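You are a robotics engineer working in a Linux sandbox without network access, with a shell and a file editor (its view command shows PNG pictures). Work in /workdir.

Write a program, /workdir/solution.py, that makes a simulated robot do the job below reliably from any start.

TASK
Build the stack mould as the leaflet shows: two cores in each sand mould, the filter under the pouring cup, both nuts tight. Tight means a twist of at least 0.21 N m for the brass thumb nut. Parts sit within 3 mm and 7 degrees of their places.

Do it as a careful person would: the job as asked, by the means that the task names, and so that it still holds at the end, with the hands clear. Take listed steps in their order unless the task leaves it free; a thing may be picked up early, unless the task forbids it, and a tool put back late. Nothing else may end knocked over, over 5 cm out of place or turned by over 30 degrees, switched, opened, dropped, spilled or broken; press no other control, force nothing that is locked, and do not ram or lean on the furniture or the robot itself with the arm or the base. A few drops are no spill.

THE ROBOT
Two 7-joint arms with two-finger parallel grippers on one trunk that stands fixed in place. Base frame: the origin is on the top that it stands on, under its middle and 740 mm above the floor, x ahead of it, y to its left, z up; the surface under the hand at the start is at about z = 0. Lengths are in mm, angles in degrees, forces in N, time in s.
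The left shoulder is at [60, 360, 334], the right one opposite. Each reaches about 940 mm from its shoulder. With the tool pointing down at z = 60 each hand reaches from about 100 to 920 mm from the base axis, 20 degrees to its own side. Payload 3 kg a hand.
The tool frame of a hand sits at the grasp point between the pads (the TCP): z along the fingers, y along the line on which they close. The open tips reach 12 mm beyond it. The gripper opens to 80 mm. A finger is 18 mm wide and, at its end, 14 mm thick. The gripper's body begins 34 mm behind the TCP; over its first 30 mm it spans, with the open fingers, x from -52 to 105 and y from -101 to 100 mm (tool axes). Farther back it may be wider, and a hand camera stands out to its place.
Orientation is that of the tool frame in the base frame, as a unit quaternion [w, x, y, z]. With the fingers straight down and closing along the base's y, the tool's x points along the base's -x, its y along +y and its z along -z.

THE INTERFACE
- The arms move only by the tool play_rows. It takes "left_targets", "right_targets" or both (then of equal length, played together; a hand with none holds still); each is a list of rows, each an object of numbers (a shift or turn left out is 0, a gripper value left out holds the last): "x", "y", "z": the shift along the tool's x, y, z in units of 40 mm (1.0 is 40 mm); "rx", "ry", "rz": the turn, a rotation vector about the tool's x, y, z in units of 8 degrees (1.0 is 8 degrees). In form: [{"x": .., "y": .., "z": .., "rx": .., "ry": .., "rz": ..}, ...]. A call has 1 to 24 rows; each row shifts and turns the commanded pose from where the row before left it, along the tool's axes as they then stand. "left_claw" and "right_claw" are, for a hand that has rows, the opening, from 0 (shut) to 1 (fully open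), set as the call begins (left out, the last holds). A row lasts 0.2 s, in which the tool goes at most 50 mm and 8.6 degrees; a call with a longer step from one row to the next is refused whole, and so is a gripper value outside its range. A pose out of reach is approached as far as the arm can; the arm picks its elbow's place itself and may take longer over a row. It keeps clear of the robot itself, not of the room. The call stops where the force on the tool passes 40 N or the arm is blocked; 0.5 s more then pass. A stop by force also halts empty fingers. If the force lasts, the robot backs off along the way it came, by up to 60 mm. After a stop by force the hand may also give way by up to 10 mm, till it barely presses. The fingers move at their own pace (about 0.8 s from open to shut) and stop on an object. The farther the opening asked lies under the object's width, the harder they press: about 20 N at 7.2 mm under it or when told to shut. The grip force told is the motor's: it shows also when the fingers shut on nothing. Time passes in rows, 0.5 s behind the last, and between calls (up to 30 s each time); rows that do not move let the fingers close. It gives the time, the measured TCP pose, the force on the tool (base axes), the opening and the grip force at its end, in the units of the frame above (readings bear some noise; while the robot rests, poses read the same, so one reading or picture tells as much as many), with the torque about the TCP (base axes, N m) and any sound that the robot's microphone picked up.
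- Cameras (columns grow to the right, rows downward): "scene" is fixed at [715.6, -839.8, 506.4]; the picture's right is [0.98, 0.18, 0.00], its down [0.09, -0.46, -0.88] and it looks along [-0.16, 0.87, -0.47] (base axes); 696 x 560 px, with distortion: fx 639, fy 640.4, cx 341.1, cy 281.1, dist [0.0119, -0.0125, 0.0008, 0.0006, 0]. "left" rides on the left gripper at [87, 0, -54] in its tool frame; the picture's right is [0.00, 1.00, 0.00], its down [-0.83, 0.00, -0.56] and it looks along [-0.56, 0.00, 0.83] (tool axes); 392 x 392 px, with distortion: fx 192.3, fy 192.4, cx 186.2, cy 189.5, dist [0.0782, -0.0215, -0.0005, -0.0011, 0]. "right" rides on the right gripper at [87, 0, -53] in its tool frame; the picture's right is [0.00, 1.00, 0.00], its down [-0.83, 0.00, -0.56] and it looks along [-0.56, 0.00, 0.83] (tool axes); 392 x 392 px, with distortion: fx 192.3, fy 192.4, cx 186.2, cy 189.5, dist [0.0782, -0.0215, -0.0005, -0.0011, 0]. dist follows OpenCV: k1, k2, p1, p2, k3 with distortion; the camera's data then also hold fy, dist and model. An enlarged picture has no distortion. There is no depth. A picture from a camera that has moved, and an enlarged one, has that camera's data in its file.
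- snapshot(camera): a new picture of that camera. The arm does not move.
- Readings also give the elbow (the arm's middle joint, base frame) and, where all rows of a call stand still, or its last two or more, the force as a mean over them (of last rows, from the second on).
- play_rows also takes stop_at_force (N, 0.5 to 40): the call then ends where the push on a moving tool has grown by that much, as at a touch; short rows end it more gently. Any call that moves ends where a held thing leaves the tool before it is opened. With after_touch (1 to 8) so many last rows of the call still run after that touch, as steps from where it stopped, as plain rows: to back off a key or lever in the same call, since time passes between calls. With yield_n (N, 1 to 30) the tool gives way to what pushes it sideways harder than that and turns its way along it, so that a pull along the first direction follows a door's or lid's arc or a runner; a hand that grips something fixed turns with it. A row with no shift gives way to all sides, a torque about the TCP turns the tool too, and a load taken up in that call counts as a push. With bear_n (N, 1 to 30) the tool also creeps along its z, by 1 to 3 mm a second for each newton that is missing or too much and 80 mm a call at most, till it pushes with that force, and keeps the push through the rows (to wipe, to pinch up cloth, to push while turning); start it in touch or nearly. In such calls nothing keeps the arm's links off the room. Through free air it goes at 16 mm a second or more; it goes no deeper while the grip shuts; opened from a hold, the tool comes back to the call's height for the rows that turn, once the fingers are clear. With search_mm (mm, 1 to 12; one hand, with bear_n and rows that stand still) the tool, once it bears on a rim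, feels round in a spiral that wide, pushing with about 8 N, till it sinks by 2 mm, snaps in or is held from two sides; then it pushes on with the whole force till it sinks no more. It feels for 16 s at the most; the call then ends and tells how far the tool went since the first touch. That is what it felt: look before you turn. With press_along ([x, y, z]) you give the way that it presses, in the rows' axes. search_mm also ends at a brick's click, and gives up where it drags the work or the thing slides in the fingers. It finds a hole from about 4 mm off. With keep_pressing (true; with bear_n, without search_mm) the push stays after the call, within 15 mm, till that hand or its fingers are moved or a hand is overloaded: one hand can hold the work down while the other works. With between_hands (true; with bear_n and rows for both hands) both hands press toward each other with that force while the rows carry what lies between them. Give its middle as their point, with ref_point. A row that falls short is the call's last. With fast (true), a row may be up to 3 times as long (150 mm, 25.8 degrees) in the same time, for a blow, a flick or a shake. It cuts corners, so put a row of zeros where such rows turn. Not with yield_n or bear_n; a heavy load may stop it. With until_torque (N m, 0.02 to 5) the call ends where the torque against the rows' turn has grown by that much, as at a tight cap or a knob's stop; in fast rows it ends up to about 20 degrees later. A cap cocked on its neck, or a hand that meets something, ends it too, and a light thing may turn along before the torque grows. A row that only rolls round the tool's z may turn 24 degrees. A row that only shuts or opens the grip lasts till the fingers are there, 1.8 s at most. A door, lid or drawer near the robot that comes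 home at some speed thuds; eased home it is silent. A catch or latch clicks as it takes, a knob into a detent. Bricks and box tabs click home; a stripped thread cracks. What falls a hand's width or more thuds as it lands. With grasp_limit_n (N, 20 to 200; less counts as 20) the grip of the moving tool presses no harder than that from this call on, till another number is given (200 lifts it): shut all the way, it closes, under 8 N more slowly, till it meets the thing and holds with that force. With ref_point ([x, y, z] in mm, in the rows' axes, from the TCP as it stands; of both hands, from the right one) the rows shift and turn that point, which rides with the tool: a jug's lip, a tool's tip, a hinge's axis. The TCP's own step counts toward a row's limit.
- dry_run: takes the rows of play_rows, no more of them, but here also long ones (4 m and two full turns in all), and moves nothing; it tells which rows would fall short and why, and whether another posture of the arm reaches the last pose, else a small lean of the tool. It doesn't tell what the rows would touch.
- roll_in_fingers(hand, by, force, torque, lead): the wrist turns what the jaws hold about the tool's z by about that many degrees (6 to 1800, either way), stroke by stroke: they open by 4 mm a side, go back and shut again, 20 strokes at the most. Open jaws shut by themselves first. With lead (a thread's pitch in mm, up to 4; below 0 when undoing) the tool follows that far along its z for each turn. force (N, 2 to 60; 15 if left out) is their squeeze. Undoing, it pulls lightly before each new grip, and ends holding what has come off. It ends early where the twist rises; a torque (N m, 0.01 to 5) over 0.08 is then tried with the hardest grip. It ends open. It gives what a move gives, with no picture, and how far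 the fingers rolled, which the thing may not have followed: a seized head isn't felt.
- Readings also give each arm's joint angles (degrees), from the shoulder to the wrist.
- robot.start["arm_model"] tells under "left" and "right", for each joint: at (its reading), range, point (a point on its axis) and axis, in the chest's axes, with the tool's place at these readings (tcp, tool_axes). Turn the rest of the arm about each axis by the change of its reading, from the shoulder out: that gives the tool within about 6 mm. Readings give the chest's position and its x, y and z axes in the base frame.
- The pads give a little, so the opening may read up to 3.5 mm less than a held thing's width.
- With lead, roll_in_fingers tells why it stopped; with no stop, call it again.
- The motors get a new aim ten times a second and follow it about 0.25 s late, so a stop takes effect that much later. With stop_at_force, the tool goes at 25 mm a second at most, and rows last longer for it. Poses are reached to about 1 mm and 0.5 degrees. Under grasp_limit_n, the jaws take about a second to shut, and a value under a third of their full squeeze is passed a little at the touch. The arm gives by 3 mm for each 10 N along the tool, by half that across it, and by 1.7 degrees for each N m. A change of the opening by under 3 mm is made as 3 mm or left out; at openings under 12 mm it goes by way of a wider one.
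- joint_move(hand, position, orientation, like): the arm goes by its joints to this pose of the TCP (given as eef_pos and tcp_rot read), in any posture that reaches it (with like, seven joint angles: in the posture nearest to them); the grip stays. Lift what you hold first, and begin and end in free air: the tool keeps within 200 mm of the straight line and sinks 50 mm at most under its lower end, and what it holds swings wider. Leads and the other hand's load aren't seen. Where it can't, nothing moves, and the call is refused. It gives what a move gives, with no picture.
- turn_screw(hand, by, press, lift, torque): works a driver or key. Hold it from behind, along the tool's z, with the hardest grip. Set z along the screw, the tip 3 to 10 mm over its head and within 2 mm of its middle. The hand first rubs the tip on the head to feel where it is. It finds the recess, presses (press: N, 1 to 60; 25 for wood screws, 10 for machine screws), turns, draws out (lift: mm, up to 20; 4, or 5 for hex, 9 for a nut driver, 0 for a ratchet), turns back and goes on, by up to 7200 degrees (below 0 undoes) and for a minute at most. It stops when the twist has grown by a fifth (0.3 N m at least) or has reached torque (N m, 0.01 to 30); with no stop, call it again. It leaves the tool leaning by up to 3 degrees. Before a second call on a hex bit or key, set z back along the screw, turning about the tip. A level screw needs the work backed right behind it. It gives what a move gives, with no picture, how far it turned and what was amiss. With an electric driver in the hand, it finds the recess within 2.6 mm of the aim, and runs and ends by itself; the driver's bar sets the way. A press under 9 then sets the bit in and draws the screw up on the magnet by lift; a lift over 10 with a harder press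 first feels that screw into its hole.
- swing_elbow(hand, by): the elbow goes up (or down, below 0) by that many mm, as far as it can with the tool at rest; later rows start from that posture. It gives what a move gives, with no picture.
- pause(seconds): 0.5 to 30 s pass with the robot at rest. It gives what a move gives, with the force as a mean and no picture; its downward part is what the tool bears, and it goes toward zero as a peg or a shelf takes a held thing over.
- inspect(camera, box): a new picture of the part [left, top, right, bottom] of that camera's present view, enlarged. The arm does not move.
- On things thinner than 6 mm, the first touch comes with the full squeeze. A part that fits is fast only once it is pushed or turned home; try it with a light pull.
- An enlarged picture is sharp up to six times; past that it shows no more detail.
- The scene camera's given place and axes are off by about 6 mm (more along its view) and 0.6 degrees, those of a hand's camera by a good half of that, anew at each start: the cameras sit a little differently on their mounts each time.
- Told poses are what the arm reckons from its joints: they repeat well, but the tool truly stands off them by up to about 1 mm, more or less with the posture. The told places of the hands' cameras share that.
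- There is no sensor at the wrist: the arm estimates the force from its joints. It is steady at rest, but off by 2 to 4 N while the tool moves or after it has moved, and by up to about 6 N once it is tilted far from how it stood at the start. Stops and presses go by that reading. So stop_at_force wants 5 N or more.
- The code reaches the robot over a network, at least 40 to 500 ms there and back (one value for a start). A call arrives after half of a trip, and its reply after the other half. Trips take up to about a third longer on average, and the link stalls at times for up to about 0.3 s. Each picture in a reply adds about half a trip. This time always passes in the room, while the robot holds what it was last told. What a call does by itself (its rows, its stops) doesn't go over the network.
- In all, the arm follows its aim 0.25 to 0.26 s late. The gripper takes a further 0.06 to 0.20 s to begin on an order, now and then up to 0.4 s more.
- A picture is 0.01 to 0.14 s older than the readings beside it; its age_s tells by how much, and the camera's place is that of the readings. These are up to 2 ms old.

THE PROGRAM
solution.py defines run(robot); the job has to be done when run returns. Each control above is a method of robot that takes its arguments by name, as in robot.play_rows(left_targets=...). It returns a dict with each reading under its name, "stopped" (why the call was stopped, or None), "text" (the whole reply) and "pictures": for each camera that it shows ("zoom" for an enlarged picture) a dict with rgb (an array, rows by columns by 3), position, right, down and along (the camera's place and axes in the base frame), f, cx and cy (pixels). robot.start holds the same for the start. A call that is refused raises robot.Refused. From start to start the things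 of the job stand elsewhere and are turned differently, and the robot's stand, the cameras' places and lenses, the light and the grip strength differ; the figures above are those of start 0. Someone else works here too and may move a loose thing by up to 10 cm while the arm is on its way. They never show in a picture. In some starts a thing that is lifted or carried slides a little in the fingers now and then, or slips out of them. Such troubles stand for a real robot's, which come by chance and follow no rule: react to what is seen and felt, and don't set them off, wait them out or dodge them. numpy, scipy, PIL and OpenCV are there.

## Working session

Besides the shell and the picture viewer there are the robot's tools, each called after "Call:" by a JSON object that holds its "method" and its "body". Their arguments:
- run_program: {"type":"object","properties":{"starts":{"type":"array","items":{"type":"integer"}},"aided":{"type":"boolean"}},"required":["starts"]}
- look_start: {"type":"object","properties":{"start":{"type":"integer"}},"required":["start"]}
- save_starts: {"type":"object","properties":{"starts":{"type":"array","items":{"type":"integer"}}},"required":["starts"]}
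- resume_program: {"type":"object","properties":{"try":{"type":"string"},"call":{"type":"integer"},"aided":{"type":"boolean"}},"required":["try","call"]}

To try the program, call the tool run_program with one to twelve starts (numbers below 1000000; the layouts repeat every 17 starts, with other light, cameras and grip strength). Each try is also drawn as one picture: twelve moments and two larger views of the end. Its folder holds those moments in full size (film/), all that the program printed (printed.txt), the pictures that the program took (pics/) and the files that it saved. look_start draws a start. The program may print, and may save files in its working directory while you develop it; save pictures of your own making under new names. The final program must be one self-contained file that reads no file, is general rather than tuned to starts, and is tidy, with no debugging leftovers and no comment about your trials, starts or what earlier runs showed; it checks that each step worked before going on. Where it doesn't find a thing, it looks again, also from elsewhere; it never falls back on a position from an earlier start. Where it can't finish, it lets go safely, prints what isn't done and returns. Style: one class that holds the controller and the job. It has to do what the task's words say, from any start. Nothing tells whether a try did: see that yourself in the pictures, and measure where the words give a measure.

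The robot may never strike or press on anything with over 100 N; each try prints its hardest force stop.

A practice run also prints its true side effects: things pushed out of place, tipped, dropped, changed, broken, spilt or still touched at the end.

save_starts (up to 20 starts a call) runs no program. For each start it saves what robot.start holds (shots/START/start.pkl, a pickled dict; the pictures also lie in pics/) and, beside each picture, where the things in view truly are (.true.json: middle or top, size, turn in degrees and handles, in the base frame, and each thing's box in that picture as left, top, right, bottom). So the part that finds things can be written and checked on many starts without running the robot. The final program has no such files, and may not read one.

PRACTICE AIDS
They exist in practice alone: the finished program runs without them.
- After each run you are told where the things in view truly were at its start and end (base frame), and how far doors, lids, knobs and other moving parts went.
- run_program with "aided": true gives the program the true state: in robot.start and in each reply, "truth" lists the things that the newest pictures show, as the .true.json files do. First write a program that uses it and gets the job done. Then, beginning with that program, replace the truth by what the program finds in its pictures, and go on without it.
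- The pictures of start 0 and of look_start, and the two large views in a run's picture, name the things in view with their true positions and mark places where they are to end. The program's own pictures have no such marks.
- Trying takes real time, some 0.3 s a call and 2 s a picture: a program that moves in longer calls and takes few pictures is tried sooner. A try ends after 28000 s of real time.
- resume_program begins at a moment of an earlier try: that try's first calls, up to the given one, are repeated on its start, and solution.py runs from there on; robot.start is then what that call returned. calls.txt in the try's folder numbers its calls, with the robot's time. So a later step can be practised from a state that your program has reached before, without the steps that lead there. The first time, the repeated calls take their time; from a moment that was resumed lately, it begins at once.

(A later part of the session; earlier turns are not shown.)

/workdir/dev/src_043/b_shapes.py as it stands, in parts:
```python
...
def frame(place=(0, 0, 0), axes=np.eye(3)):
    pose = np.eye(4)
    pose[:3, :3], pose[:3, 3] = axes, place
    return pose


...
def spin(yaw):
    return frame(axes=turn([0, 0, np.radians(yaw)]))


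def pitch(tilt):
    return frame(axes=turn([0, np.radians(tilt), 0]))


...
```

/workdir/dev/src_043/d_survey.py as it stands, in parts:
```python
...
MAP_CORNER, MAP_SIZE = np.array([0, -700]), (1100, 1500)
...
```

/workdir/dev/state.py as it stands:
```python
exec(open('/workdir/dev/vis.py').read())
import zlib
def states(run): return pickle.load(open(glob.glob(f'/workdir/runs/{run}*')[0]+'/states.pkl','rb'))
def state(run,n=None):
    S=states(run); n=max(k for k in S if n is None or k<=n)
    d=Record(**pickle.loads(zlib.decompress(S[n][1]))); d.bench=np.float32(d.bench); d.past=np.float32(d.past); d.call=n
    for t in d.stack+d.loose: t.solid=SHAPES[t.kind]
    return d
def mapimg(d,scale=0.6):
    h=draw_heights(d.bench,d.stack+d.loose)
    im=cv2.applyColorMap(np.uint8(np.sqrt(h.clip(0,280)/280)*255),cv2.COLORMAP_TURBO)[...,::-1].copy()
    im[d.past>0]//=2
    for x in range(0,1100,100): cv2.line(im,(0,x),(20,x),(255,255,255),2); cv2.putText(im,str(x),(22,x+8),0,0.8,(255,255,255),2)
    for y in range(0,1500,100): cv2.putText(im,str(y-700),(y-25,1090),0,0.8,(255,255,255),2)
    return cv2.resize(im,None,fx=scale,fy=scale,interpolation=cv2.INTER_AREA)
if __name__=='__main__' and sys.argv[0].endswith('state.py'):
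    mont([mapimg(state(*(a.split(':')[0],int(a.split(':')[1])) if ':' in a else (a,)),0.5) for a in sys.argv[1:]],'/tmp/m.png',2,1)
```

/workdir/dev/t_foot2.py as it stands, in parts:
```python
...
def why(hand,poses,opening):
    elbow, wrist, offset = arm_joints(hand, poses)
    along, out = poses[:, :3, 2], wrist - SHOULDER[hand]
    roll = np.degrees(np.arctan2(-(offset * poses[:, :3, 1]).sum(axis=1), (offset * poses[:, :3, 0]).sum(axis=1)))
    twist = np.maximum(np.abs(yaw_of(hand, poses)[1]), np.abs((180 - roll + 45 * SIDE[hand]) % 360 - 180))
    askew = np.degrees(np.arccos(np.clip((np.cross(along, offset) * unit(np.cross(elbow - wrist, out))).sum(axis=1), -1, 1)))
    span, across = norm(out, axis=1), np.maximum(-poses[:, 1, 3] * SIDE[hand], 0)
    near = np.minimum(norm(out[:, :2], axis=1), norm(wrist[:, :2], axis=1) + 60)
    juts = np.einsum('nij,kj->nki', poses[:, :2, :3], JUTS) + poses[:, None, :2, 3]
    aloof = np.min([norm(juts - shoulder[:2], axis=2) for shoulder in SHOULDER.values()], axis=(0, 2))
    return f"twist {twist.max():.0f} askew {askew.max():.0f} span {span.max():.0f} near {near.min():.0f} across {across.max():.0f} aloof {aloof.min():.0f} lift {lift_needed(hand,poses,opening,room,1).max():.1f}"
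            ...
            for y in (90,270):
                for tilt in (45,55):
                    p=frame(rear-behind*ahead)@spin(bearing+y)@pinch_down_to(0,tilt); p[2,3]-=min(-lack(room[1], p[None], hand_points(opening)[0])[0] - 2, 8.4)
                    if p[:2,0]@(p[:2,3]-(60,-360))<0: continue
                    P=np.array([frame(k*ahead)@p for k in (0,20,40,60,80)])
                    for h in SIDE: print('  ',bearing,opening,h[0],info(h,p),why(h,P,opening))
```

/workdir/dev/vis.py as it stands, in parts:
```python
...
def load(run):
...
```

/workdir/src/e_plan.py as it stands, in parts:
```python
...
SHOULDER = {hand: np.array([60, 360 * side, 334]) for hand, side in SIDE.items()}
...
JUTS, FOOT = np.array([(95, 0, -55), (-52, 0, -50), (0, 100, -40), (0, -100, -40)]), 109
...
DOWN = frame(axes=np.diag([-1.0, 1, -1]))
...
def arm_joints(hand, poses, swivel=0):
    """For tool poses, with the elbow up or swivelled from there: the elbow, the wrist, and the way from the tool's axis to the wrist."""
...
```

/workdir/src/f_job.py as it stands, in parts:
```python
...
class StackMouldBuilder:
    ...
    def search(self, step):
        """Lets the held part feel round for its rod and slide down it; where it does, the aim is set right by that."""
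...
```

```bash
cd /workdir && sed -i 's/(60,-360))<0: continue/(60,-360))>0: continue/; s/for h in SIDE: print/for h in ["right"]: print/; s/for tilt in (45,55)/for tilt in (40,50)/' dev/t_foot2.py && python dev/t_foot2.py | cut -c1-150; python - <<'EOF'
exec(open('/workdir/dev/state.py').read().split("if __name__")[0])
d=state('043_start150',406)
h=d.bench[0:300,250:600]
im=cv2.applyColorMap(np.uint8(np.sqrt(h.clip(0,280)/280)*255),cv2.COLORMAP_TURBO)
print(MAP_CORNER)
im=cv2.resize(im,None,fx=2.5,fy=2.5,interpolation=cv2.INTER_NEAREST)
def px(x,y): return (int((y-MAP_CORNER[1]-250)*2.5),int((x-MAP_CORNER[0])*2.5))
for x,y in ((109,-256),(121,-274)): cv2.circle(im,px(x,y),25,(255,255,255),2)
cv2.circle(im,px(60,-360),180,(255,255,255),1)
cv2.imwrite('/tmp/m.png',im)
EOF
```

```text
(109, -256)
   -45 1 r [  85.7 -228.2   17. ] tw -79 tilt 40 roll 0 twist 79 askew 20 span 216 near 177 across 0 aloof 74 lift -1.5
   -45 1 r [  86.2 -227.8   16.6] tw -79 tilt 50 roll 0 twist 79 askew 17 span 254 near 214 across 0 aloof 93 lift 1.7
   -45 80 r [ 128.2 -270.6   17. ] tw -53 tilt 40 roll 0 twist 53 askew 17 span 213 near 177 across 0 aloof 74 lift -1.5
   -45 80 r [ 128.6 -270.2   16.6] tw -53 tilt 50 roll 0 twist 53 askew 15 span 252 near 214 across 0 aloof 93 lift 1.7
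   -30 1 r [  78.4 -234.6   17. ] tw -67 tilt 40 roll 0 twist 67 askew 12 span 214 near 184 across 0 aloof 81 lift 8.2
   -30 1 r [  78.7 -234.1   16.6] tw -67 tilt 50 roll 0 twist 67 askew 10 span 253 near 220 across 0 aloof 100 lift 6.0
   -30 80 r [ 130.3 -264.6   17. ] tw -39 tilt 40 roll 0 twist 45 askew 22 span 227 near 184 across 0 aloof 81 lift -1.5
   -30 80 r [ 130.6 -264.1   16.6] tw -39 tilt 50 roll 0 twist 45 askew 20 span 265 near 221 across 0 aloof 100 lift 6.0
   -15 1 r [  73.5 -243.2   17. ] tw -53 tilt 40 roll 0 twist 53 askew 16 span 217 near 182 across 0 aloof 79 lift 24.2
   -15 1 r [  73.6 -242.6   16.6] tw -53 tilt 50 roll 0 twist 53 askew 14 span 255 near 219 across 0 aloof 98 lift 6.0
   -15 80 r [ 131.4 -258.7   17. ] tw -25 tilt 40 roll 0 twist 43 askew 27 span 238 near 186 across 0 aloof 90 lift 8.5
   -15 80 r [ 131.6 -258.1   16.6] tw -25 tilt 50 roll 0 twist 44 askew 25 span 274 near 223 across 0 aloof 107 lift 8.5
   0 1 r [  71.9 -252.8   94.4] tw -39 tilt 40 roll 0 twist 43 askew 16 span 191 near 173 across 0 aloof 71 lift -7.5
   0 1 r [  71.9 -252.2   91.8] tw -39 tilt 50 roll 0 twist 44 askew 16 span 229 near 210 across 0 aloof 90 lift -7.5
   0 80 r [ 131.9 -252.8   17. ] tw -11 tilt 40 roll 0 twist 42 askew 33 span 245 near 186 across 0 aloof 100 lift 8.5
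   0 80 r [ 131.9 -252.2   16.6] tw -11 tilt 50 roll 0 twist 43 askew 30 span 279 near 221 across 0 aloof 114 lift 8.5
   15 1 r [  73.1 -262.3  103. ] tw -22 tilt 40 roll 0 twist 39 askew 21 span 186 near 160 across 0 aloof 66 lift 92.4
   15 1 r [  73.  -261.7  103.6] tw -22 tilt 50 roll 0 twist 41 askew 21 span 221 near 196 across 0 aloof 82 lift 80.5
   15 80 r [ 131.1 -246.8   17. ] tw 2 tilt 40 roll 0 twist 42 askew 39 span 249 near 182 across 0 aloof 112 lift 92.5
   15 80 r [ 130.9 -246.2   16.6] tw 2 tilt 50 roll 0 twist 42 askew 36 span 281 near 215 across 0 aloof 122 lift 8.5
   105 1 r [ 121.8 -291.5   69.4] tw -78 tilt 40 roll 0 twist 104 askew 28 span 189 near 149 across 0 aloof 64 lift -19.3
   105 1 r [ 122.4 -291.4   64.8] tw -78 tilt 50 roll 0 twist 104 askew 27 span 226 near 186 across 0 aloof 78 lift -42.2
   105 80 r [ 106.3 -233.6   17. ] tw -100 tilt 40 roll 0 twist 113 askew 42 span 248 near 177 across 0 aloof 104 lift -1.5
   105 80 r [ 106.9 -233.4   16.6] tw -100 tilt 50 roll 0 twist 113 askew 39 span 279 near 209 across 0 aloof 109 lift 6.0
   120 1 r [ 130.4 -286.7   17. ] tw -61 tilt 40 roll 0 twist 93 askew 29 span 218 near 166 across 0 aloof 67 lift 6.2
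   120 1 r [ 131.  -286.4   16.6] tw -61 tilt 50 roll 0 twist 93 askew 25 span 254 near 202 across 0 aloof 84 lift 6.0
   120 80 r [ 100.4 -234.8   17. ] tw -87 tilt 40 roll 0 twist 105 askew 36 span 247 near 183 across 0 aloof 107 lift -1.5
   120 80 r [ 101.  -234.4   16.6] tw -87 tilt 50 roll 0 twist 105 askew 34 span 280 near 217 across 0 aloof 119 lift 6.0
   135 1 r [ 136.8 -279.3   17. ] tw -46 tilt 40 roll 0 twist 82 askew 21 span 219 near 177 across 0 aloof 74 lift -1.5
   135 1 r [ 137.2 -278.8   16.6] tw -46 tilt 50 roll 0 twist 81 askew 18 span 256 near 214 across 0 aloof 93 lift 1.7
   135 80 r [  94.4 -236.8   17. ] tw -74 tilt 40 roll 0 twist 97 askew 31 span 243 near 187 across 0 aloof 97 lift -1.5
   135 80 r [  94.8 -236.4   16.6] tw -74 tilt 50 roll 0 twist 97 askew 28 span 278 near 222 across 0 aloof 112 lift 1.7
(121, -274)
   -45 1 r [  96.9 -245.4   17. ] tw -72 tilt 40 roll 0 twist 72 askew 15 span 207 near 173 across 0 aloof 70 lift -1.5
   -45 1 r [  97.4 -244.9   16.6] tw -72 tilt 50 roll 0 twist 72 askew 13 span 246 near 210 across 0 aloof 89 lift -1.5
   -45 80 r [ 139.3 -287.8   17. ] tw -42 tilt 40 roll 0 twist 45 askew 22 span 216 near 173 across 0 aloof 70 lift -1.5
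   -45 80 r [ 139.8 -287.4   16.6] tw -42 tilt 50 roll 0 twist 45 askew 19 span 253 near 210 across 0 aloof 89 lift -1.5
   -30 1 r [  91.4 -253.2   17. ] tw -59 tilt 40 roll 0 twist 59 askew 15 span 208 near 174 across 0 aloof 71 lift 12.2
   -30 1 r [  91.7 -252.7   16.6] tw -59 tilt 50 roll 0 twist 59 askew 13 span 247 near 211 across 0 aloof 90 lift 6.0
   -30 80 r [ 143.4 -283.2   17. ] tw -28 tilt 40 roll 0 twist 44 askew 27 span 228 near 177 across 0 aloof 78 lift -1.5
   -30 80 r [ 143.7 -282.7   16.6] tw -28 tilt 50 roll 0 twist 44 askew 24 span 264 near 213 across 0 aloof 96 lift 6.0
   -15 1 r [  85.8 -261.2   79.4] tw -45 tilt 40 roll 0 twist 45 askew 15 span 185 near 168 across 0 aloof 65 lift -7.5
   -15 1 r [  86.  -260.7   74.8] tw -45 tilt 50 roll 0 twist 45 askew 15 span 224 near 205 across 0 aloof 84 lift -5.5
   -15 80 r [ 143.8 -276.8   17. ] tw -15 tilt 40 roll 0 twist 43 askew 32 span 235 near 177 across 0 aloof 88 lift 5.9
   -15 80 r [ 143.9 -276.2   16.6] tw -15 tilt 50 roll 0 twist 43 askew 29 span 270 near 212 across 0 aloof 103 lift 6.0
   0 1 r [  83.4 -270.8   96.7] tw -30 tilt 40 roll 0 twist 42 askew 19 span 179 near 156 across 0 aloof 57 lift -5.8
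   0 1 r [  83.4 -270.2   94.6] tw -30 tilt 50 roll 0 twist 43 askew 20 span 216 near 193 across 0 aloof 75 lift -6.3
   0 80 r [ 143.4 -270.8   17. ] tw -2 tilt 40 roll 0 twist 43 askew 38 span 239 near 174 across 0 aloof 98 lift 62.5
   0 80 r [ 143.4 -270.2   16.6] tw -2 tilt 50 roll 0 twist 43 askew 34 span 272 near 208 across 0 aloof 109 lift 8.5
   15 1 r [  84.4 -280.5  121.4] tw -13 tilt 40 roll 0 twist 37 askew 22 span 169 near 140 across 0 aloof 55 lift 118.0
   15 1 r [  84.2 -279.9  118.8] tw -13 tilt 50 roll 0 twist 39 askew 23 span 203 near 177 across 0 aloof 68 lift 103.2
   15 80 r [ 142.3 -265.    48. ] tw 11 tilt 40 roll 0 twist 37 askew 39 span 225 near 165 across 0 aloof 96 lift 65.5
   15 80 r [ 142.1 -264.4   45.5] tw 11 tilt 50 roll 0 twist 39 askew 37 span 257 near 198 across 0 aloof 102 lift 63.5
   105 1 r [ 133.7 -309.    69.4] tw -65 tilt 40 roll 0 twist 98 askew 24 span 185 near 152 across 0 aloof 56 lift -28.3
   105 1 r [ 134.3 -308.8   64.8] tw -65 tilt 50 roll 0 twist 97 askew 23 span 223 near 189 across 0 aloof 73 lift -42.2
   105 80 r [ 118.2 -251.    17. ] tw -92 tilt 40 roll 0 twist 109 askew 39 span 240 near 173 across 0 aloof 102 lift -1.5
   105 80 r [ 118.8 -250.9   16.6] tw -92 tilt 50 roll 0 twist 108 askew 36 span 272 near 206 across 0 aloof 112 lift 6.0
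   120 1 r [ 142.6 -305.    17. ] tw -49 tilt 40 roll 0 twist 86 askew 24 span 210 near 165 across 0 aloof 62 lift 1.2
   120 1 r [ 143.1 -304.7   16.6] tw -49 tilt 50 roll 0 twist 86 askew 21 span 247 near 202 across 0 aloof 81 lift 6.0
   120 80 r [ 112.6 -253.    17. ] tw -79 tilt 40 roll 0 twist 101 askew 34 span 237 near 176 across 0 aloof 91 lift -1.5
   120 80 r [ 113.1 -252.7   16.6] tw -79 tilt 50 roll 0 twist 101 askew 31 span 271 near 211 across 0 aloof 104 lift 6.0
   135 1 r [ 149.6 -298.1   17. ] tw -35 tilt 40 roll 0 twist 74 askew 17 span 209 near 173 across 0 aloof 70 lift -1.5
   135 1 r [ 150.1 -297.6   16.6] tw -35 tilt 50 roll 0 twist 74 askew 14 span 247 near 210 across 0 aloof 89 lift -1.5
   135 80 r [ 107.2 -255.7   17. ] tw -66 tilt 40 roll 0 twist 93 askew 29 span 230 near 177 across 0 aloof 81 lift -1.5
   135 80 r [ 107.6 -255.2   16.6] tw -66 tilt 50 roll 0 twist 93 askew 25 span 266 near 213 across 0 aloof 98 lift -1.5
[   0 -700]
```

View /tmp/m.png

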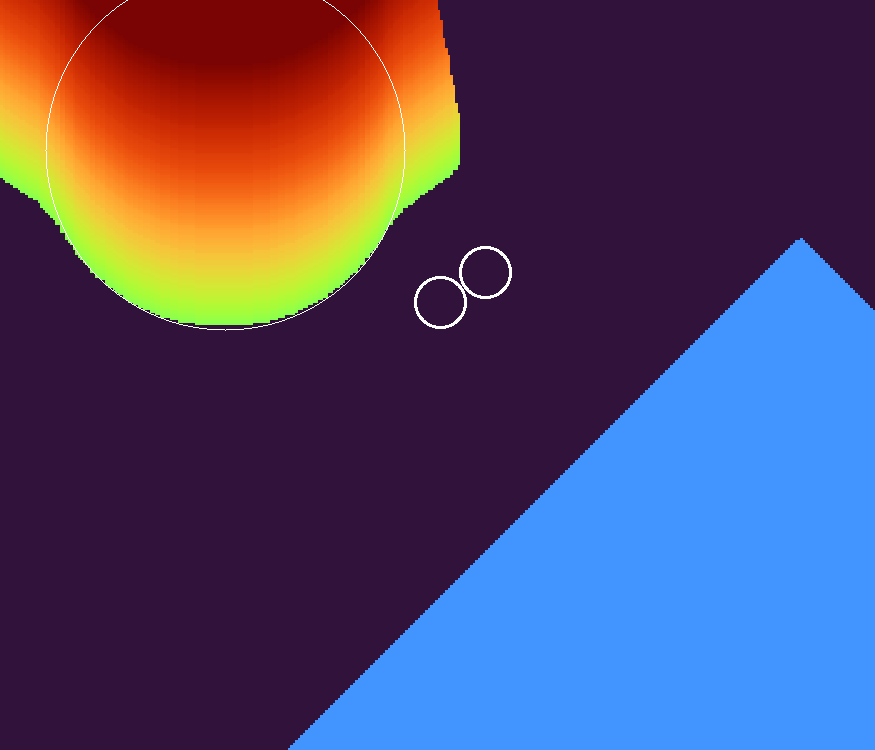

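```bash
cd /workdir && cat dev/x44.py dev/x45.py dev/x46.py; ls runs | tail -8; for r in runs/044* runs/045* runs/047*; do echo == $r; cut -c1-220 $r/printed.txt | grep -v "dry_run" | head -70; done
```

```text
def experiment(s):
    out=[]
    for hand in ('right','left'):
        s.hand=hand
        s.play([*between(hand,s.tool(),frame((330,-200 if hand=='right' else -60,220))@spin(30 if hand=='right' else -50)@DOWN,45)])
        for T in ((109,-256),(121,-274),(160,-340),(70,-230)):
            for slant,az in product((0,15,30,40,47),range(0,360,30)):
                for cam in ((1,-1) if 0<slant<35 else (1,)):
                    pose=frame((*T,12))@spin(az)@pitch(cam*slant)@DOWN
                    poses=[s.tool(),raised(pose,80),pose]
                    way=[p for a,b in zip(poses,poses[1:]) for p in between(hand,a,b,1000,100)]
                    try: t=s.robot.r.dry_run(**{f'{hand}_targets':rows_through(poses[:1]+way)})['text']
                    except s.robot.Refused as e: t='REF '+str(e)
                    out.append((hand,T,slant,az,cam,pose,len(way),t))
        s.play([*between(hand,s.tool(),frame((400,470*SIDE[hand],330))@DOWN,45)])
    pickle.dump(out,open('dry.pkl','wb'))
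    print(len(out), sum('every row is in reach' in o[-1] for o in out))

def experiment(s):
    out=[]
    for hand in ('right','left'):
        s.hand=hand
        s.play([*between(hand,s.tool(),frame((330,-200 if hand=='right' else -60,220))@spin(30 if hand=='right' else -50)@DOWN,45)])
        for op in (80,28):
          s.opening[hand]=op; s.play([s.tool()]*2)
          for bearing in (60,20) if op==28 else (60,):
            for slant,rel in product((-30,30,40,47,55,62),range(-60,61,15)):
                    az=bearing+rel+180*(slant<0)
                    P=lambda r,z:frame((*(SHOULDER['right'][:2]+r*spin(bearing)[:2,0]),z))@spin(az)@pitch(slant)@DOWN
                    R=(200,170,150,140,130,120,110,100,90)
                    poses=[s.tool(),frame((330,-200,120),P(200,0)[:3,:3])]+[P(r,14) for r in R]
                    way=[p for a,b in zip(poses,poses[1:]) for p in between(hand,a,b,1000,100)]
                    try: t=s.robot.r.dry_run(**{f'{hand}_targets':rows_through(poses[:1]+way)})['text']
                    except s.robot.Refused as e: t='REF '+str(e)
                    out.append((hand,op,bearing,slant,rel,len(way),R,t))
        s.play([*between(hand,s.tool(),frame((400,470*SIDE[hand],330))@DOWN,45)])
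    pickle.dump(out,open('dry.pkl','wb'))
    print(len(out), sum('every row is in reach' in o[-1] for o in out))

def experiment(s):
    s.hand='right'; s.opening['right']=28
    s.move(frame((330,-460,220))@spin(-35)@pitch(40)@DOWN,45)
    for slant in (40,50,55,60,65,70):
        P=lambda z:frame((210,-470,z))@spin(-35)@pitch(slant)@DOWN
        s.lower(P(70),8,10)
        s.lower(P(45),4,8)
        s.lower(P(2),1.5,6)
        print('SLANT',slant,s.tool()[2,3],np.degrees(np.arcsin(s.tool()[2,0])),s.reply['right_contact_force'])
        s.robot.r.inspect(camera='scene',box=[120,60,340,280])
        s.move(P(70),30,1)
    s.move(frame((330,-460,220))@spin(-35)@pitch(40)@DOWN,45)
043_start146
043_start149
043_start150
043_start151
044_start150
045_start150
046_start136
047_start136
== runs/044_start150
      #1 t2 r n4 [ 329.7 -200.3  220.1] e[-0.3 -0.3  0.1] r0.4 F[-1. -0. -0.] M[ 0.13 -0.2   0.07] w80.0 g0.1 q[ 66 -41 -41 167 -34  51  25] sag30  
      #2 t67 r n7 [ 399.8 -470.2  330.6] e[-0.2 -0.2  0.6] r0.3 F[1. 1. 1.] M[-0.07  0.03  0.13] w80.0 g0.0 q[ 39 -53 -49 149 -38  76  16] sag75  
      #3 t69 l n7 [329.8 -60.2 220.3] e[-0.2 -0.2  0.3] r0.2 F[-1. -0.  1.] M[ 0.14 -0.16  0.01] w80.0 g0.1 q[ 34   1  24 136   0  44   7] sag0  
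      #4 t135 l n13 [398.2 470.5 329.3] e[-1.8  0.5 -0.7] r0.5 F[-1.  0.  1.] M[ 0.02 -0.32  0.02] w80.0 g0.1 q[ -4 -36 -13 152  -8  63 -11] sag4  
672 1
                                                                                                                                                                                                                            
== runs/045_start150
      #1 t2 r n4 [ 329.4 -200.1  219.9] e[-0.6 -0.1 -0.1] r0.2 F[-0.  0. -0.] M[ 0.09 -0.14  0.08] w80.0 g0.1 q[ 66 -41 -41 167 -34  51  25] sag31  
      #2 t3 r n2 [ 330.1 -200.1  220.4] e[0.7 0.  0.5] r0.0 F[-0.  0. -0.] M[ 0.08 -0.14  0.05] w80.0 g0.1 q[ 66 -41 -41 167 -34  51  25] sag31  
      #3 t14 r n2 [ 330.1 -200.1  220.3] e[ 0.   0.  -0.1] r0.0 F[-0.  0. -0.] M[ 0.08 -0.14  0.08] w28.1 g0.0 q[ 66 -41 -41 167 -34  51  25] sag31  
      #4 t37 r n7 [ 400.2 -470.   330.5] e[0.2 0.  0.5] r0.3 F[0. 0. 1.] M[0.01 0.03 0.12] w28.1 g0.0 q[ 39 -53 -49 149 -38  76  15] sag76  
      #5 t39 l n7 [329.8 -60.5 219.7] e[-0.2 -0.5 -0.3] r0.2 F[-0.  1.  1.] M[ 0.09 -0.04  0.03] w80.0 g0.2 q[ 34   1  24 136   0  44   7] sag0  
      #6 t40 l n2 [330.1 -59.5 220. ] e[0.3 1.  0.3] r0.1 F[-0.  1.  0.] M[ 0.12 -0.04  0.08] w80.0 g0.0 q[ 34   1  24 136   0  43   7] sag0  
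      #7 t52 l n2 [330.1 -59.5 219.9] e[ 0.   0.  -0.1] r0.0 F[-0.  1.  1.] M[ 0.11 -0.02  0.08] w28.1 g0.0 q[ 34   1  24 136   0  43   7] sag0  
      #8 t76 l n13 [399.  470.  330.6] e[-1.   0.   0.6] r0.3 F[-0. -1.  1.] M[ 0.07 -0.32  0.27] w28.1 g0.0 q[ -4 -35 -13 152  -8  63 -11] sag3  
324 0
                                                                                                                                                                                                                            
== runs/047_start136
      #1 t2 r n8 [ 329.  -459.9  220.1] e[-1.   0.1  0.1] r0.1 F[-1.  2.  0.] M[-0.11  0.06  0.12] w28.2 g0.1 q[-10 -10 -15 147   5  82   9] sag1  
      #2 t11 r n24 [ 210.  -470.6   70.6] e[ 0.  -0.6  0.6] r0.2 F[1. 1. 1.] M[-0.25  0.19  0.17] w28.2 g0.1 q[-15   3 -20 166   1  51  -1] sag1  
      #3 t13 r n7 [ 210.7 -470.1   45.2] e[ 0.7 -0.1  0.2] r0.1 F[-0.  2.  2.] M[-0.07  0.07  0.17] w28.2 g0.0 q[-15   9 -19 165   4  46  -4] sag1  
      #4 t18 r n29 [ 210.  -469.2   15.1] e[ 0.   0.8 13.1] r0.1 F[-3.  0. -0.] M[ 0.02 -0.17 -0.06] w28.2 g0.1 q[-16  17 -16 163   9  41  -7] sag1 stopped in row 23 (right hand): TOUCH 
SLANT 40 15.1 39.95535485051171 [-3.2, 0.0, -0.4]
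      #5 t20 r n3 [ 209.6 -470.1   70.5] e[-0.4 -0.1  0.5] r0.2 F[-0.  2. -0.] M[-0.22  0.14  0.07] w28.2 g0.0 q[-14   2 -21 166   1  51  -1] sag1  
      #6 t21 r n2 [ 209.6 -469.7   70.1] e[-0.4  0.3  0.1] r0.1 F[-1.  2.  1.] M[-0.07  0.02  0.22] w28.2 g0.1 q[-14  10 -20 159   4  61  -4] sag1  
      #7 t23 r n7 [ 210.2 -470.3   45.1] e[ 0.2 -0.3  0.1] r0.2 F[-0.  1.  0.] M[0.03 0.11 0.13] w28.2 g0.0 q[-15  16 -18 158   6  57  -6] sag2  
      #8 t29 r n29 [ 209.7 -469.8   14.9] e[-0.3  0.2 12.9] r0.2 F[-1.  2.  3.] M[-0.14 -0.08  0.  ] w28.2 g0.1 q[-16  23 -16 156   9  52  -8] sag3 stopped in row 23 (right hand): TOUCH 
SLANT 50 14.9 50.131733160307704 [-0.6, 1.9, 2.8]
      #9 t30 r n3 [ 209.5 -469.7   70.4] e[-0.5  0.3  0.4] r0.3 F[-1.  2. -2.] M[0.01 0.28 0.22] w28.2 g0.0 q[-14  10 -20 160   3  61  -4] sag2  
      #10 t31 r n1 [ 210.  -470.4   69.5] e[ 0.  -0.4 -0.5] r0.3 F[-2.  2. -0.] M[-0.02  0.17  0.07] w28.2 g0.0 q[-14  14 -19 156   4  66  -5] sag2  
      #11 t34 r n7 [ 209.6 -469.8   44.7] e[-0.4  0.2 -0.3] r0.2 F[-0.  1.  1.] M[-0.06  0.    0.19] w28.2 g0.2 q[-15  20 -18 155   7  62  -6] sag3  
      #12 t39 r n29 [ 211.  -470.4   16.7] e[ 1.  -0.4 14.7] r0.2 F[-1.  1.  1.] M[0.07 0.02 0.16] w28.2 g0.1 q[-16  26 -16 153   9  58  -8] sag3 stopped in row 22 (right hand): TOUCH 
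SLANT 55 16.7 54.81781013149638 [-0.6, 0.9, 1.3]
      #13 t40 r n3 [ 209.1 -469.6   70.1] e[-0.9  0.4  0.1] r0.2 F[-0. -2. -1.] M[ 0.27  0.17 -0.01] w28.2 g0.1 q[-14  14 -20 156   4  66  -4] sag2  
      #14 t41 r n1 [ 209.6 -470.    70.1] e[-0.4  0.   0.1] r0.1 F[0. 0. 0.] M[-0.01  0.28  0.08] w28.2 g0.0 q[-15  18 -19 153   5  71  -6] sag2  
      #15 t44 r n7 [ 209.2 -469.2   45. ] e[-0.8  0.8  0. ] r0.4 F[-0. -0.  1.] M[ 0.09 -0.03 -0.07] w28.2 g0.1 q[-15  23 -18 152   7  67  -7] sag3  
      #16 t48 r n29 [ 210.  -470.1   22.5] e[ 0.  -0.1 20.5] r0.4 F[-2.  3.  1.] M[-0.09  0.05  0.21] w28.2 g0.0 q[-16  28 -16 150   8  64  -8] sag4 stopped in row 17 (right hand): TOUCH 
SLANT 60 22.5 59.97381574989147 [-1.6, 2.8, 1.0]
      #17 t50 r n3 [ 209.2 -469.8   70.5] e[-0.8  0.2  0.5] r0.1 F[-0.  1. -1.] M[0.16 0.09 0.11] w28.2 g0.0 q[-15  18 -19 153   5  71  -6] sag3  
      #18 t50 r n1 [ 209.8 -470.1   69.4] e[-0.2 -0.1 -0.6] r0.1 F[-2.  1. -1.] M[ 0.16  0.14 -0.23] w28.2 g0.1 q[-15  22 -18 149   6  75  -6] sag3  
      #19 t53 r n7 [ 209.9 -469.9   44.8] e[-0.1  0.1 -0.2] r0.1 F[-0.  1.  2.] M[-0.04  0.15  0.18] w28.2 g0.1 q[-16  27 -17 148   7  72  -7] sag3  
      #20 t56 r n29 [ 210.  -469.7   28.2] e[ 0.   0.3 26.2] r0.1 F[-2.  1.  1.] M[-0.02  0.11  0.11] w28.2 g0.0 q[-16  30 -16 147   8  70  -8] sag4 stopped in row 14 (right hand): TOUCH 
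SLANT 65 28.2 64.89870771302489 [-1.7, 1.3, 0.6]
      #21 t58 r n3 [ 209.7 -469.9   70.3] e[-0.3  0.1  0.3] r0.1 F[-1.  0. -0.] M[ 0.01  0.09 -0.01] w28.2 g0.0 q[-15  22 -18 149   6  75  -6] sag3  
      #22 t59 r n1 [ 210.  -470.    70.1] e[0.  0.  0.1] r0.2 F[-2.  3.  1.] M[-0.1   0.17  0.06] w28.2 g0.1 q[-16  26 -18 146   6  80  -7] sag3  
      #23 t61 r n7 [ 210.7 -470.2   44.1] e[ 0.7 -0.2 -0.9] r0.2 F[-0. -1.  2.] M[-0.05 -0.03 -0.03] w28.2 g0.0 q[-16  31 -16 144   7  77  -8] sag4  
      #24 t64 r n29 [ 210.7 -470.2   33.8] e[ 0.7 -0.2 31.8] r0.2 F[-1.  1.  2.] M[-0.06 -0.02  0.12] w28.2 g0.1 q[-16  33 -16 144   8  76  -8] sag4 stopped in row 9 (right hand): TOUCH 
SLANT 70 33.8 70.06125235806546 [-0.9, 1.1, 2.1]
      #25 t66 r n3 [ 209.6 -470.7   70. ] e[-0.4 -0.7  0. ] r0.2 F[-1.  1. -1.] M[0.02 0.16 0.01] w28.2 g0.0 q[-16  26 -18 146   6  80  -7] sag4  
      #26 t67 r n5 [ 330.9 -459.8  219.9] e[ 0.9  0.2 -0.1] r0.5 F[-2.  0. -0.] M[ 0.06 -0.1  -0.02] w28.2 g0.0 q[-10 -10 -15 146   5  82  10] sag1  
                                                                                                                                                                                                                            
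```

```bash
cd /workdir && cat dev/t_dry2.py; python - <<'EOF'
exec(open('/workdir/dev/state.py').read().split("if __name__")[0])
import re
out=pickle.load(open('/workdir/runs/045_start150/dry.pkl','rb'))
print(out[0][-1][:600])
for hand,op,bearing,slant,rel,n,R,t in out:
    if hand!='right' or op!=28 or bearing!=60 or slant<0: continue
    m=re.search(r'[Rr]ow (\d+)',t)
    first=int(m.group(1)) if m else None
    k=first-1-(n-len(R))
    if k<1: print(slant,rel,'none',t[:100]); continue
    P=lambda r,z:frame((*(SHOULDER['right'][:2]+r*spin(bearing)[:2,0]),z))@spin(bearing+rel)@pitch(slant)@DOWN
    res=[]
    for r in (R[k-1],R[k]):
        poses=P(r,14)[None]; e,w,o=arm_joints('right',poses)
        juts = np.einsum('nij,kj->nki', poses[:, :2, :3], JUTS) + poses[:, None, :2, 3]
        res.append((r,round(norm((w-SHOULDER['right'])[0,:2])),round(norm(juts-SHOULDER['right'][:2],axis=2).min())))
    print(slant,rel,res,t[t.find('ow'):][:90].replace('\n',' '))
EOF
```

```text
import pickle,re,sys,numpy as np
out=pickle.load(open(sys.argv[1],'rb'))
from collections import defaultdict
G=defaultdict(dict)
for hand,op,bearing,slant,rel,n,R,t in out:
    if 'every row is in reach' in t: c='   all  '
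    else:
        m=re.search(r'short: row ([\d, ]+) \(row (\d+): (.*?); short by ([\d.]+) mm and ([\d.]+)',t)
        if not m: print(t[:200]); c='???'
        else:
            bad={int(x) for x in m.group(1).split(',')}; why=m.group(3); k='B' if 'body' in why else 'A' if 'other arm' in why else 'S' if 'itself' in why else 'J' if 'joint' in why else '?'
            ok=[r for i,r in enumerate(R) if n-len(R)+i+1 not in bad]
            c=f"{min(ok) if ok else 0:4d}{k}{float(m.group(4)):3.0f}"
    G[hand,op,bearing][slant,rel]=c
for k,g in G.items():
    print(k); print('     ',' '.join(f'{a:8d}' for a in range(-60,61,15)))
    for s in sorted({s for s,a in g}): print(f'{s:5d}',' '.join(g[s,a] for a in range(-60,61,15)))
right hand would fall short: row 5, 6, 7, 8, 9, 10, 11 (row 5: the arm would meet the robot's body; short by 20.0 mm and 0.0 degrees; no clear posture reaches the last pose from here)
30 -60 [(170, 176, 115), (150, 159, 100)] ow 4, 5, 6, 7, 8, 9, 10 (row 4: the arm would meet the robot's body; short by 20.0 mm and 
30 -45 [(150, 166, 118), (140, 157, 108)] ow 5, 6, 7, 8, 9, 10 (row 5: the arm would meet the robot's body; short by 9.0 mm and 0.0 
30 -30 [(170, 191, 126), (150, 172, 106)] ow 4, 5, 6, 7, 8, 9, 10 (row 4: the arm would meet the robot's body; short by 11.0 mm and 
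30 -15 [(170, 196, 118), (150, 176, 98)] ow 4, 5, 6, 7, 8, 9, 10 (row 4: the arm would meet the robot's body; short by 16.0 mm and 
30 0 [(170, 197, 115), (150, 177, 95)] ow 4, 5, 6, 7, 8, 9, 10 (row 4: the arm would meet the robot's body; short by 15.0 mm and 
30 15 [(170, 196, 118), (150, 176, 98)] ow 4, 5, 6, 7, 8, 9, 10 (row 4: the arm would meet the robot's body; short by 16.0 mm and 
30 30 [(170, 191, 126), (150, 172, 106)] ow 4, 5, 6, 7, 8, 9, 10 (row 4: joint 4 at its end (1 is at the shoulder); short by 16.0 m
30 45 [(170, 184, 137), (150, 166, 118)] ow 4, 5, 6, 7, 8, 9, 10 (row 4: the arm would meet the robot's body; short by 5.0 mm and 0
30 60 [(170, 176, 115), (150, 159, 100)] ow 4, 5, 6, 7, 8, 9, 10 (row 4: the arm would meet the robot's body; short by 19.0 mm and 
40 -60 [(170, 204, 120), (150, 187, 105)] ow 4, 5, 6, 7, 8, 9, 10 (row 4: the arm would meet the robot's body; short by 12.0 mm and 
40 -45 [(140, 190, 117), (130, 180, 107)] ow 6, 7, 8, 9, 10 (row 6: the arm would meet the robot's body; short by 10.0 mm and 0.0 de
40 -30 [(150, 208, 119), (140, 198, 109)] ow 5, 6, 7, 8, 9, 10 (row 5: the arm would meet the robot's body; short by 6.0 mm and 0.0 
40 -15 [(150, 214, 114), (140, 204, 104)] ow 5, 6, 7, 8, 9, 10 (row 5: the arm would meet the robot's body; short by 9.0 mm and 0.0 
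40 0 [(150, 216, 113), (140, 206, 103)] ow 5, 6, 7, 8, 9, 10 (row 5: the arm would meet the robot's body; short by 8.0 mm and 0.0 
40 15 [(150, 214, 114), (140, 204, 104)] ow 5, 6, 7, 8, 9, 10 (row 5: the arm would meet the robot's body; short by 9.0 mm and 0.0 
40 30 [(150, 208, 119), (140, 198, 109)] ow 5, 6, 7, 8, 9, 10 (row 5: the arm would meet the robot's body; short by 7.0 mm and 0.0 
40 45 [(140, 190, 117), (130, 180, 107)] ow 6, 7, 8, 9, 10 (row 6: the arm would meet the robot's body; short by 11.0 mm and 0.0 de
40 60 [(170, 204, 120), (150, 187, 105)] ow 4, 5, 6, 7, 8, 9, 10 (row 4: the arm would meet the robot's body; short by 10.0 mm and 
47 -60 [(170, 224, 124), (150, 207, 108)] ow 4, 5, 6, 7, 8, 9, 10 (row 4: the arm would meet the robot's body; short by 7.0 mm and 0
47 -45 [(140, 212, 124), (130, 203, 114)] ow 6, 7, 8, 9, 10 (row 6: the arm would meet the robot's body; short by 4.0 mm and 0.0 deg
47 -30 [(140, 223, 119), (130, 213, 109)] ow 6, 7, 8, 9, 10 (row 6: the arm would meet the robot's body; short by 6.0 mm and 0.0 deg
47 -15 [(140, 229, 116), (130, 219, 106)] ow 6, 7, 8, 9, 10 (row 6: the arm would meet the robot's body; short by 6.0 mm and 0.0 deg
47 0 [(140, 231, 115), (130, 221, 105)] ow 6, 7, 8, 9, 10 (row 6: the arm would meet the robot's body; short by 5.0 mm and 0.0 deg
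47 15 [(140, 229, 116), (130, 219, 106)] ow 6, 7, 8, 9, 10 (row 6: the arm would meet the robot's body; short by 6.0 mm and 0.0 deg
47 30 [(140, 223, 119), (130, 213, 109)] ow 6, 7, 8, 9, 10 (row 6: the arm would meet the robot's body; short by 6.0 mm and 0.0 deg
47 45 [(140, 212, 124), (130, 203, 114)] ow 6, 7, 8, 9, 10 (row 6: the arm would meet the robot's body; short by 4.0 mm and 0.0 deg
47 60 [(170, 224, 124), (150, 207, 108)] ow 5, 6, 7, 8, 9, 10, 11 (row 5: the arm would meet the robot's body; short by 5.0 mm and 
55 -60 [(150, 231, 112), (140, 223, 105)] ow 5, 6, 7, 8, 9, 10 (row 5: the arm would meet the robot's body; short by 13.0 mm and 0.0
55 -45 [(130, 229, 124), (120, 220, 114)] ow 7, 8, 9, 10 (row 7: the arm would meet the robot's body; short by 4.0 mm and 0.0 degree
55 -30 [(130, 240, 122), (120, 230, 112)] ow 7, 8, 9, 10 (row 7: the arm would meet the robot's body; short by 4.0 mm and 0.0 degree
55 -15 [(120, 237, 111), (110, 227, 101)] ow 8, 9, 10 (row 8: the arm would meet the robot's body; short by 12.0 mm and 0.0 degrees;
55 0 [(120, 239, 111), (110, 229, 101)] ow 8, 9, 10 (row 8: the arm would meet the robot's body; short by 10.0 mm and 0.0 degrees;
55 15 [(120, 237, 111), (110, 227, 101)] ow 8, 9, 10 (row 8: the arm would meet the robot's body; short by 12.0 mm and 0.0 degrees;
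55 30 [(130, 240, 122), (120, 230, 112)] ow 7, 8, 9, 10 (row 7: the arm would meet the robot's body; short by 4.0 mm and 0.0 degree
55 45 [(130, 229, 124), (120, 220, 114)] ow 7, 8, 9, 10 (row 7: the arm would meet the robot's body; short by 4.0 mm and 0.0 degree
55 60 [(150, 231, 112), (140, 223, 105)] ow 6, 7, 8, 9, 10, 11 (row 6: the arm would meet the robot's body; short by 9.0 mm and 0.0
62 -60 [(150, 250, 114), (140, 242, 107)] ow 5, 6, 7, 8, 9, 10 (row 5: the arm would meet the robot's body; short by 8.0 mm and 0.0 
62 -45 [(120, 241, 121), (110, 232, 113)] ow 8, 9, 10 (row 8: the arm would meet the robot's body; short by 6.0 mm and 0.0 degrees; 
62 -30 [(110, 243, 113), (100, 233, 103)] ow 9, 10 (row 9: the arm would meet the robot's body; short by 12.0 mm and 0.0 degrees; no
62 -15 [(110, 249, 114), (100, 239, 104)] ow 9, 10 (row 9: the arm would meet the robot's body; short by 10.0 mm and 0.0 degrees; no
62 0 [(110, 251, 114), (100, 241, 104)] ow 9, 10 (row 9: the arm would meet the robot's body; short by 6.0 mm and 0.0 degrees; no 
62 15 [(110, 249, 114), (100, 239, 104)] ow 9, 10 (row 9: the arm would meet the robot's body; short by 9.0 mm and 0.0 degrees; no 
62 30 [(110, 243, 113), (100, 233, 103)] ow 9, 10 (row 9: the arm would meet the robot's body; short by 12.0 mm and 0.0 degrees; no
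62 45 [(120, 241, 121), (110, 232, 113)] ow 8, 9, 10 (row 8: the arm would meet the robot's body; short by 5.0 mm and 0.0 degrees; 
62 60 none right hand would fall short: row 3, 4, 5, 6, 7, 8, 9, 10, 11 (row 3: the arm would meet the robot's 
```

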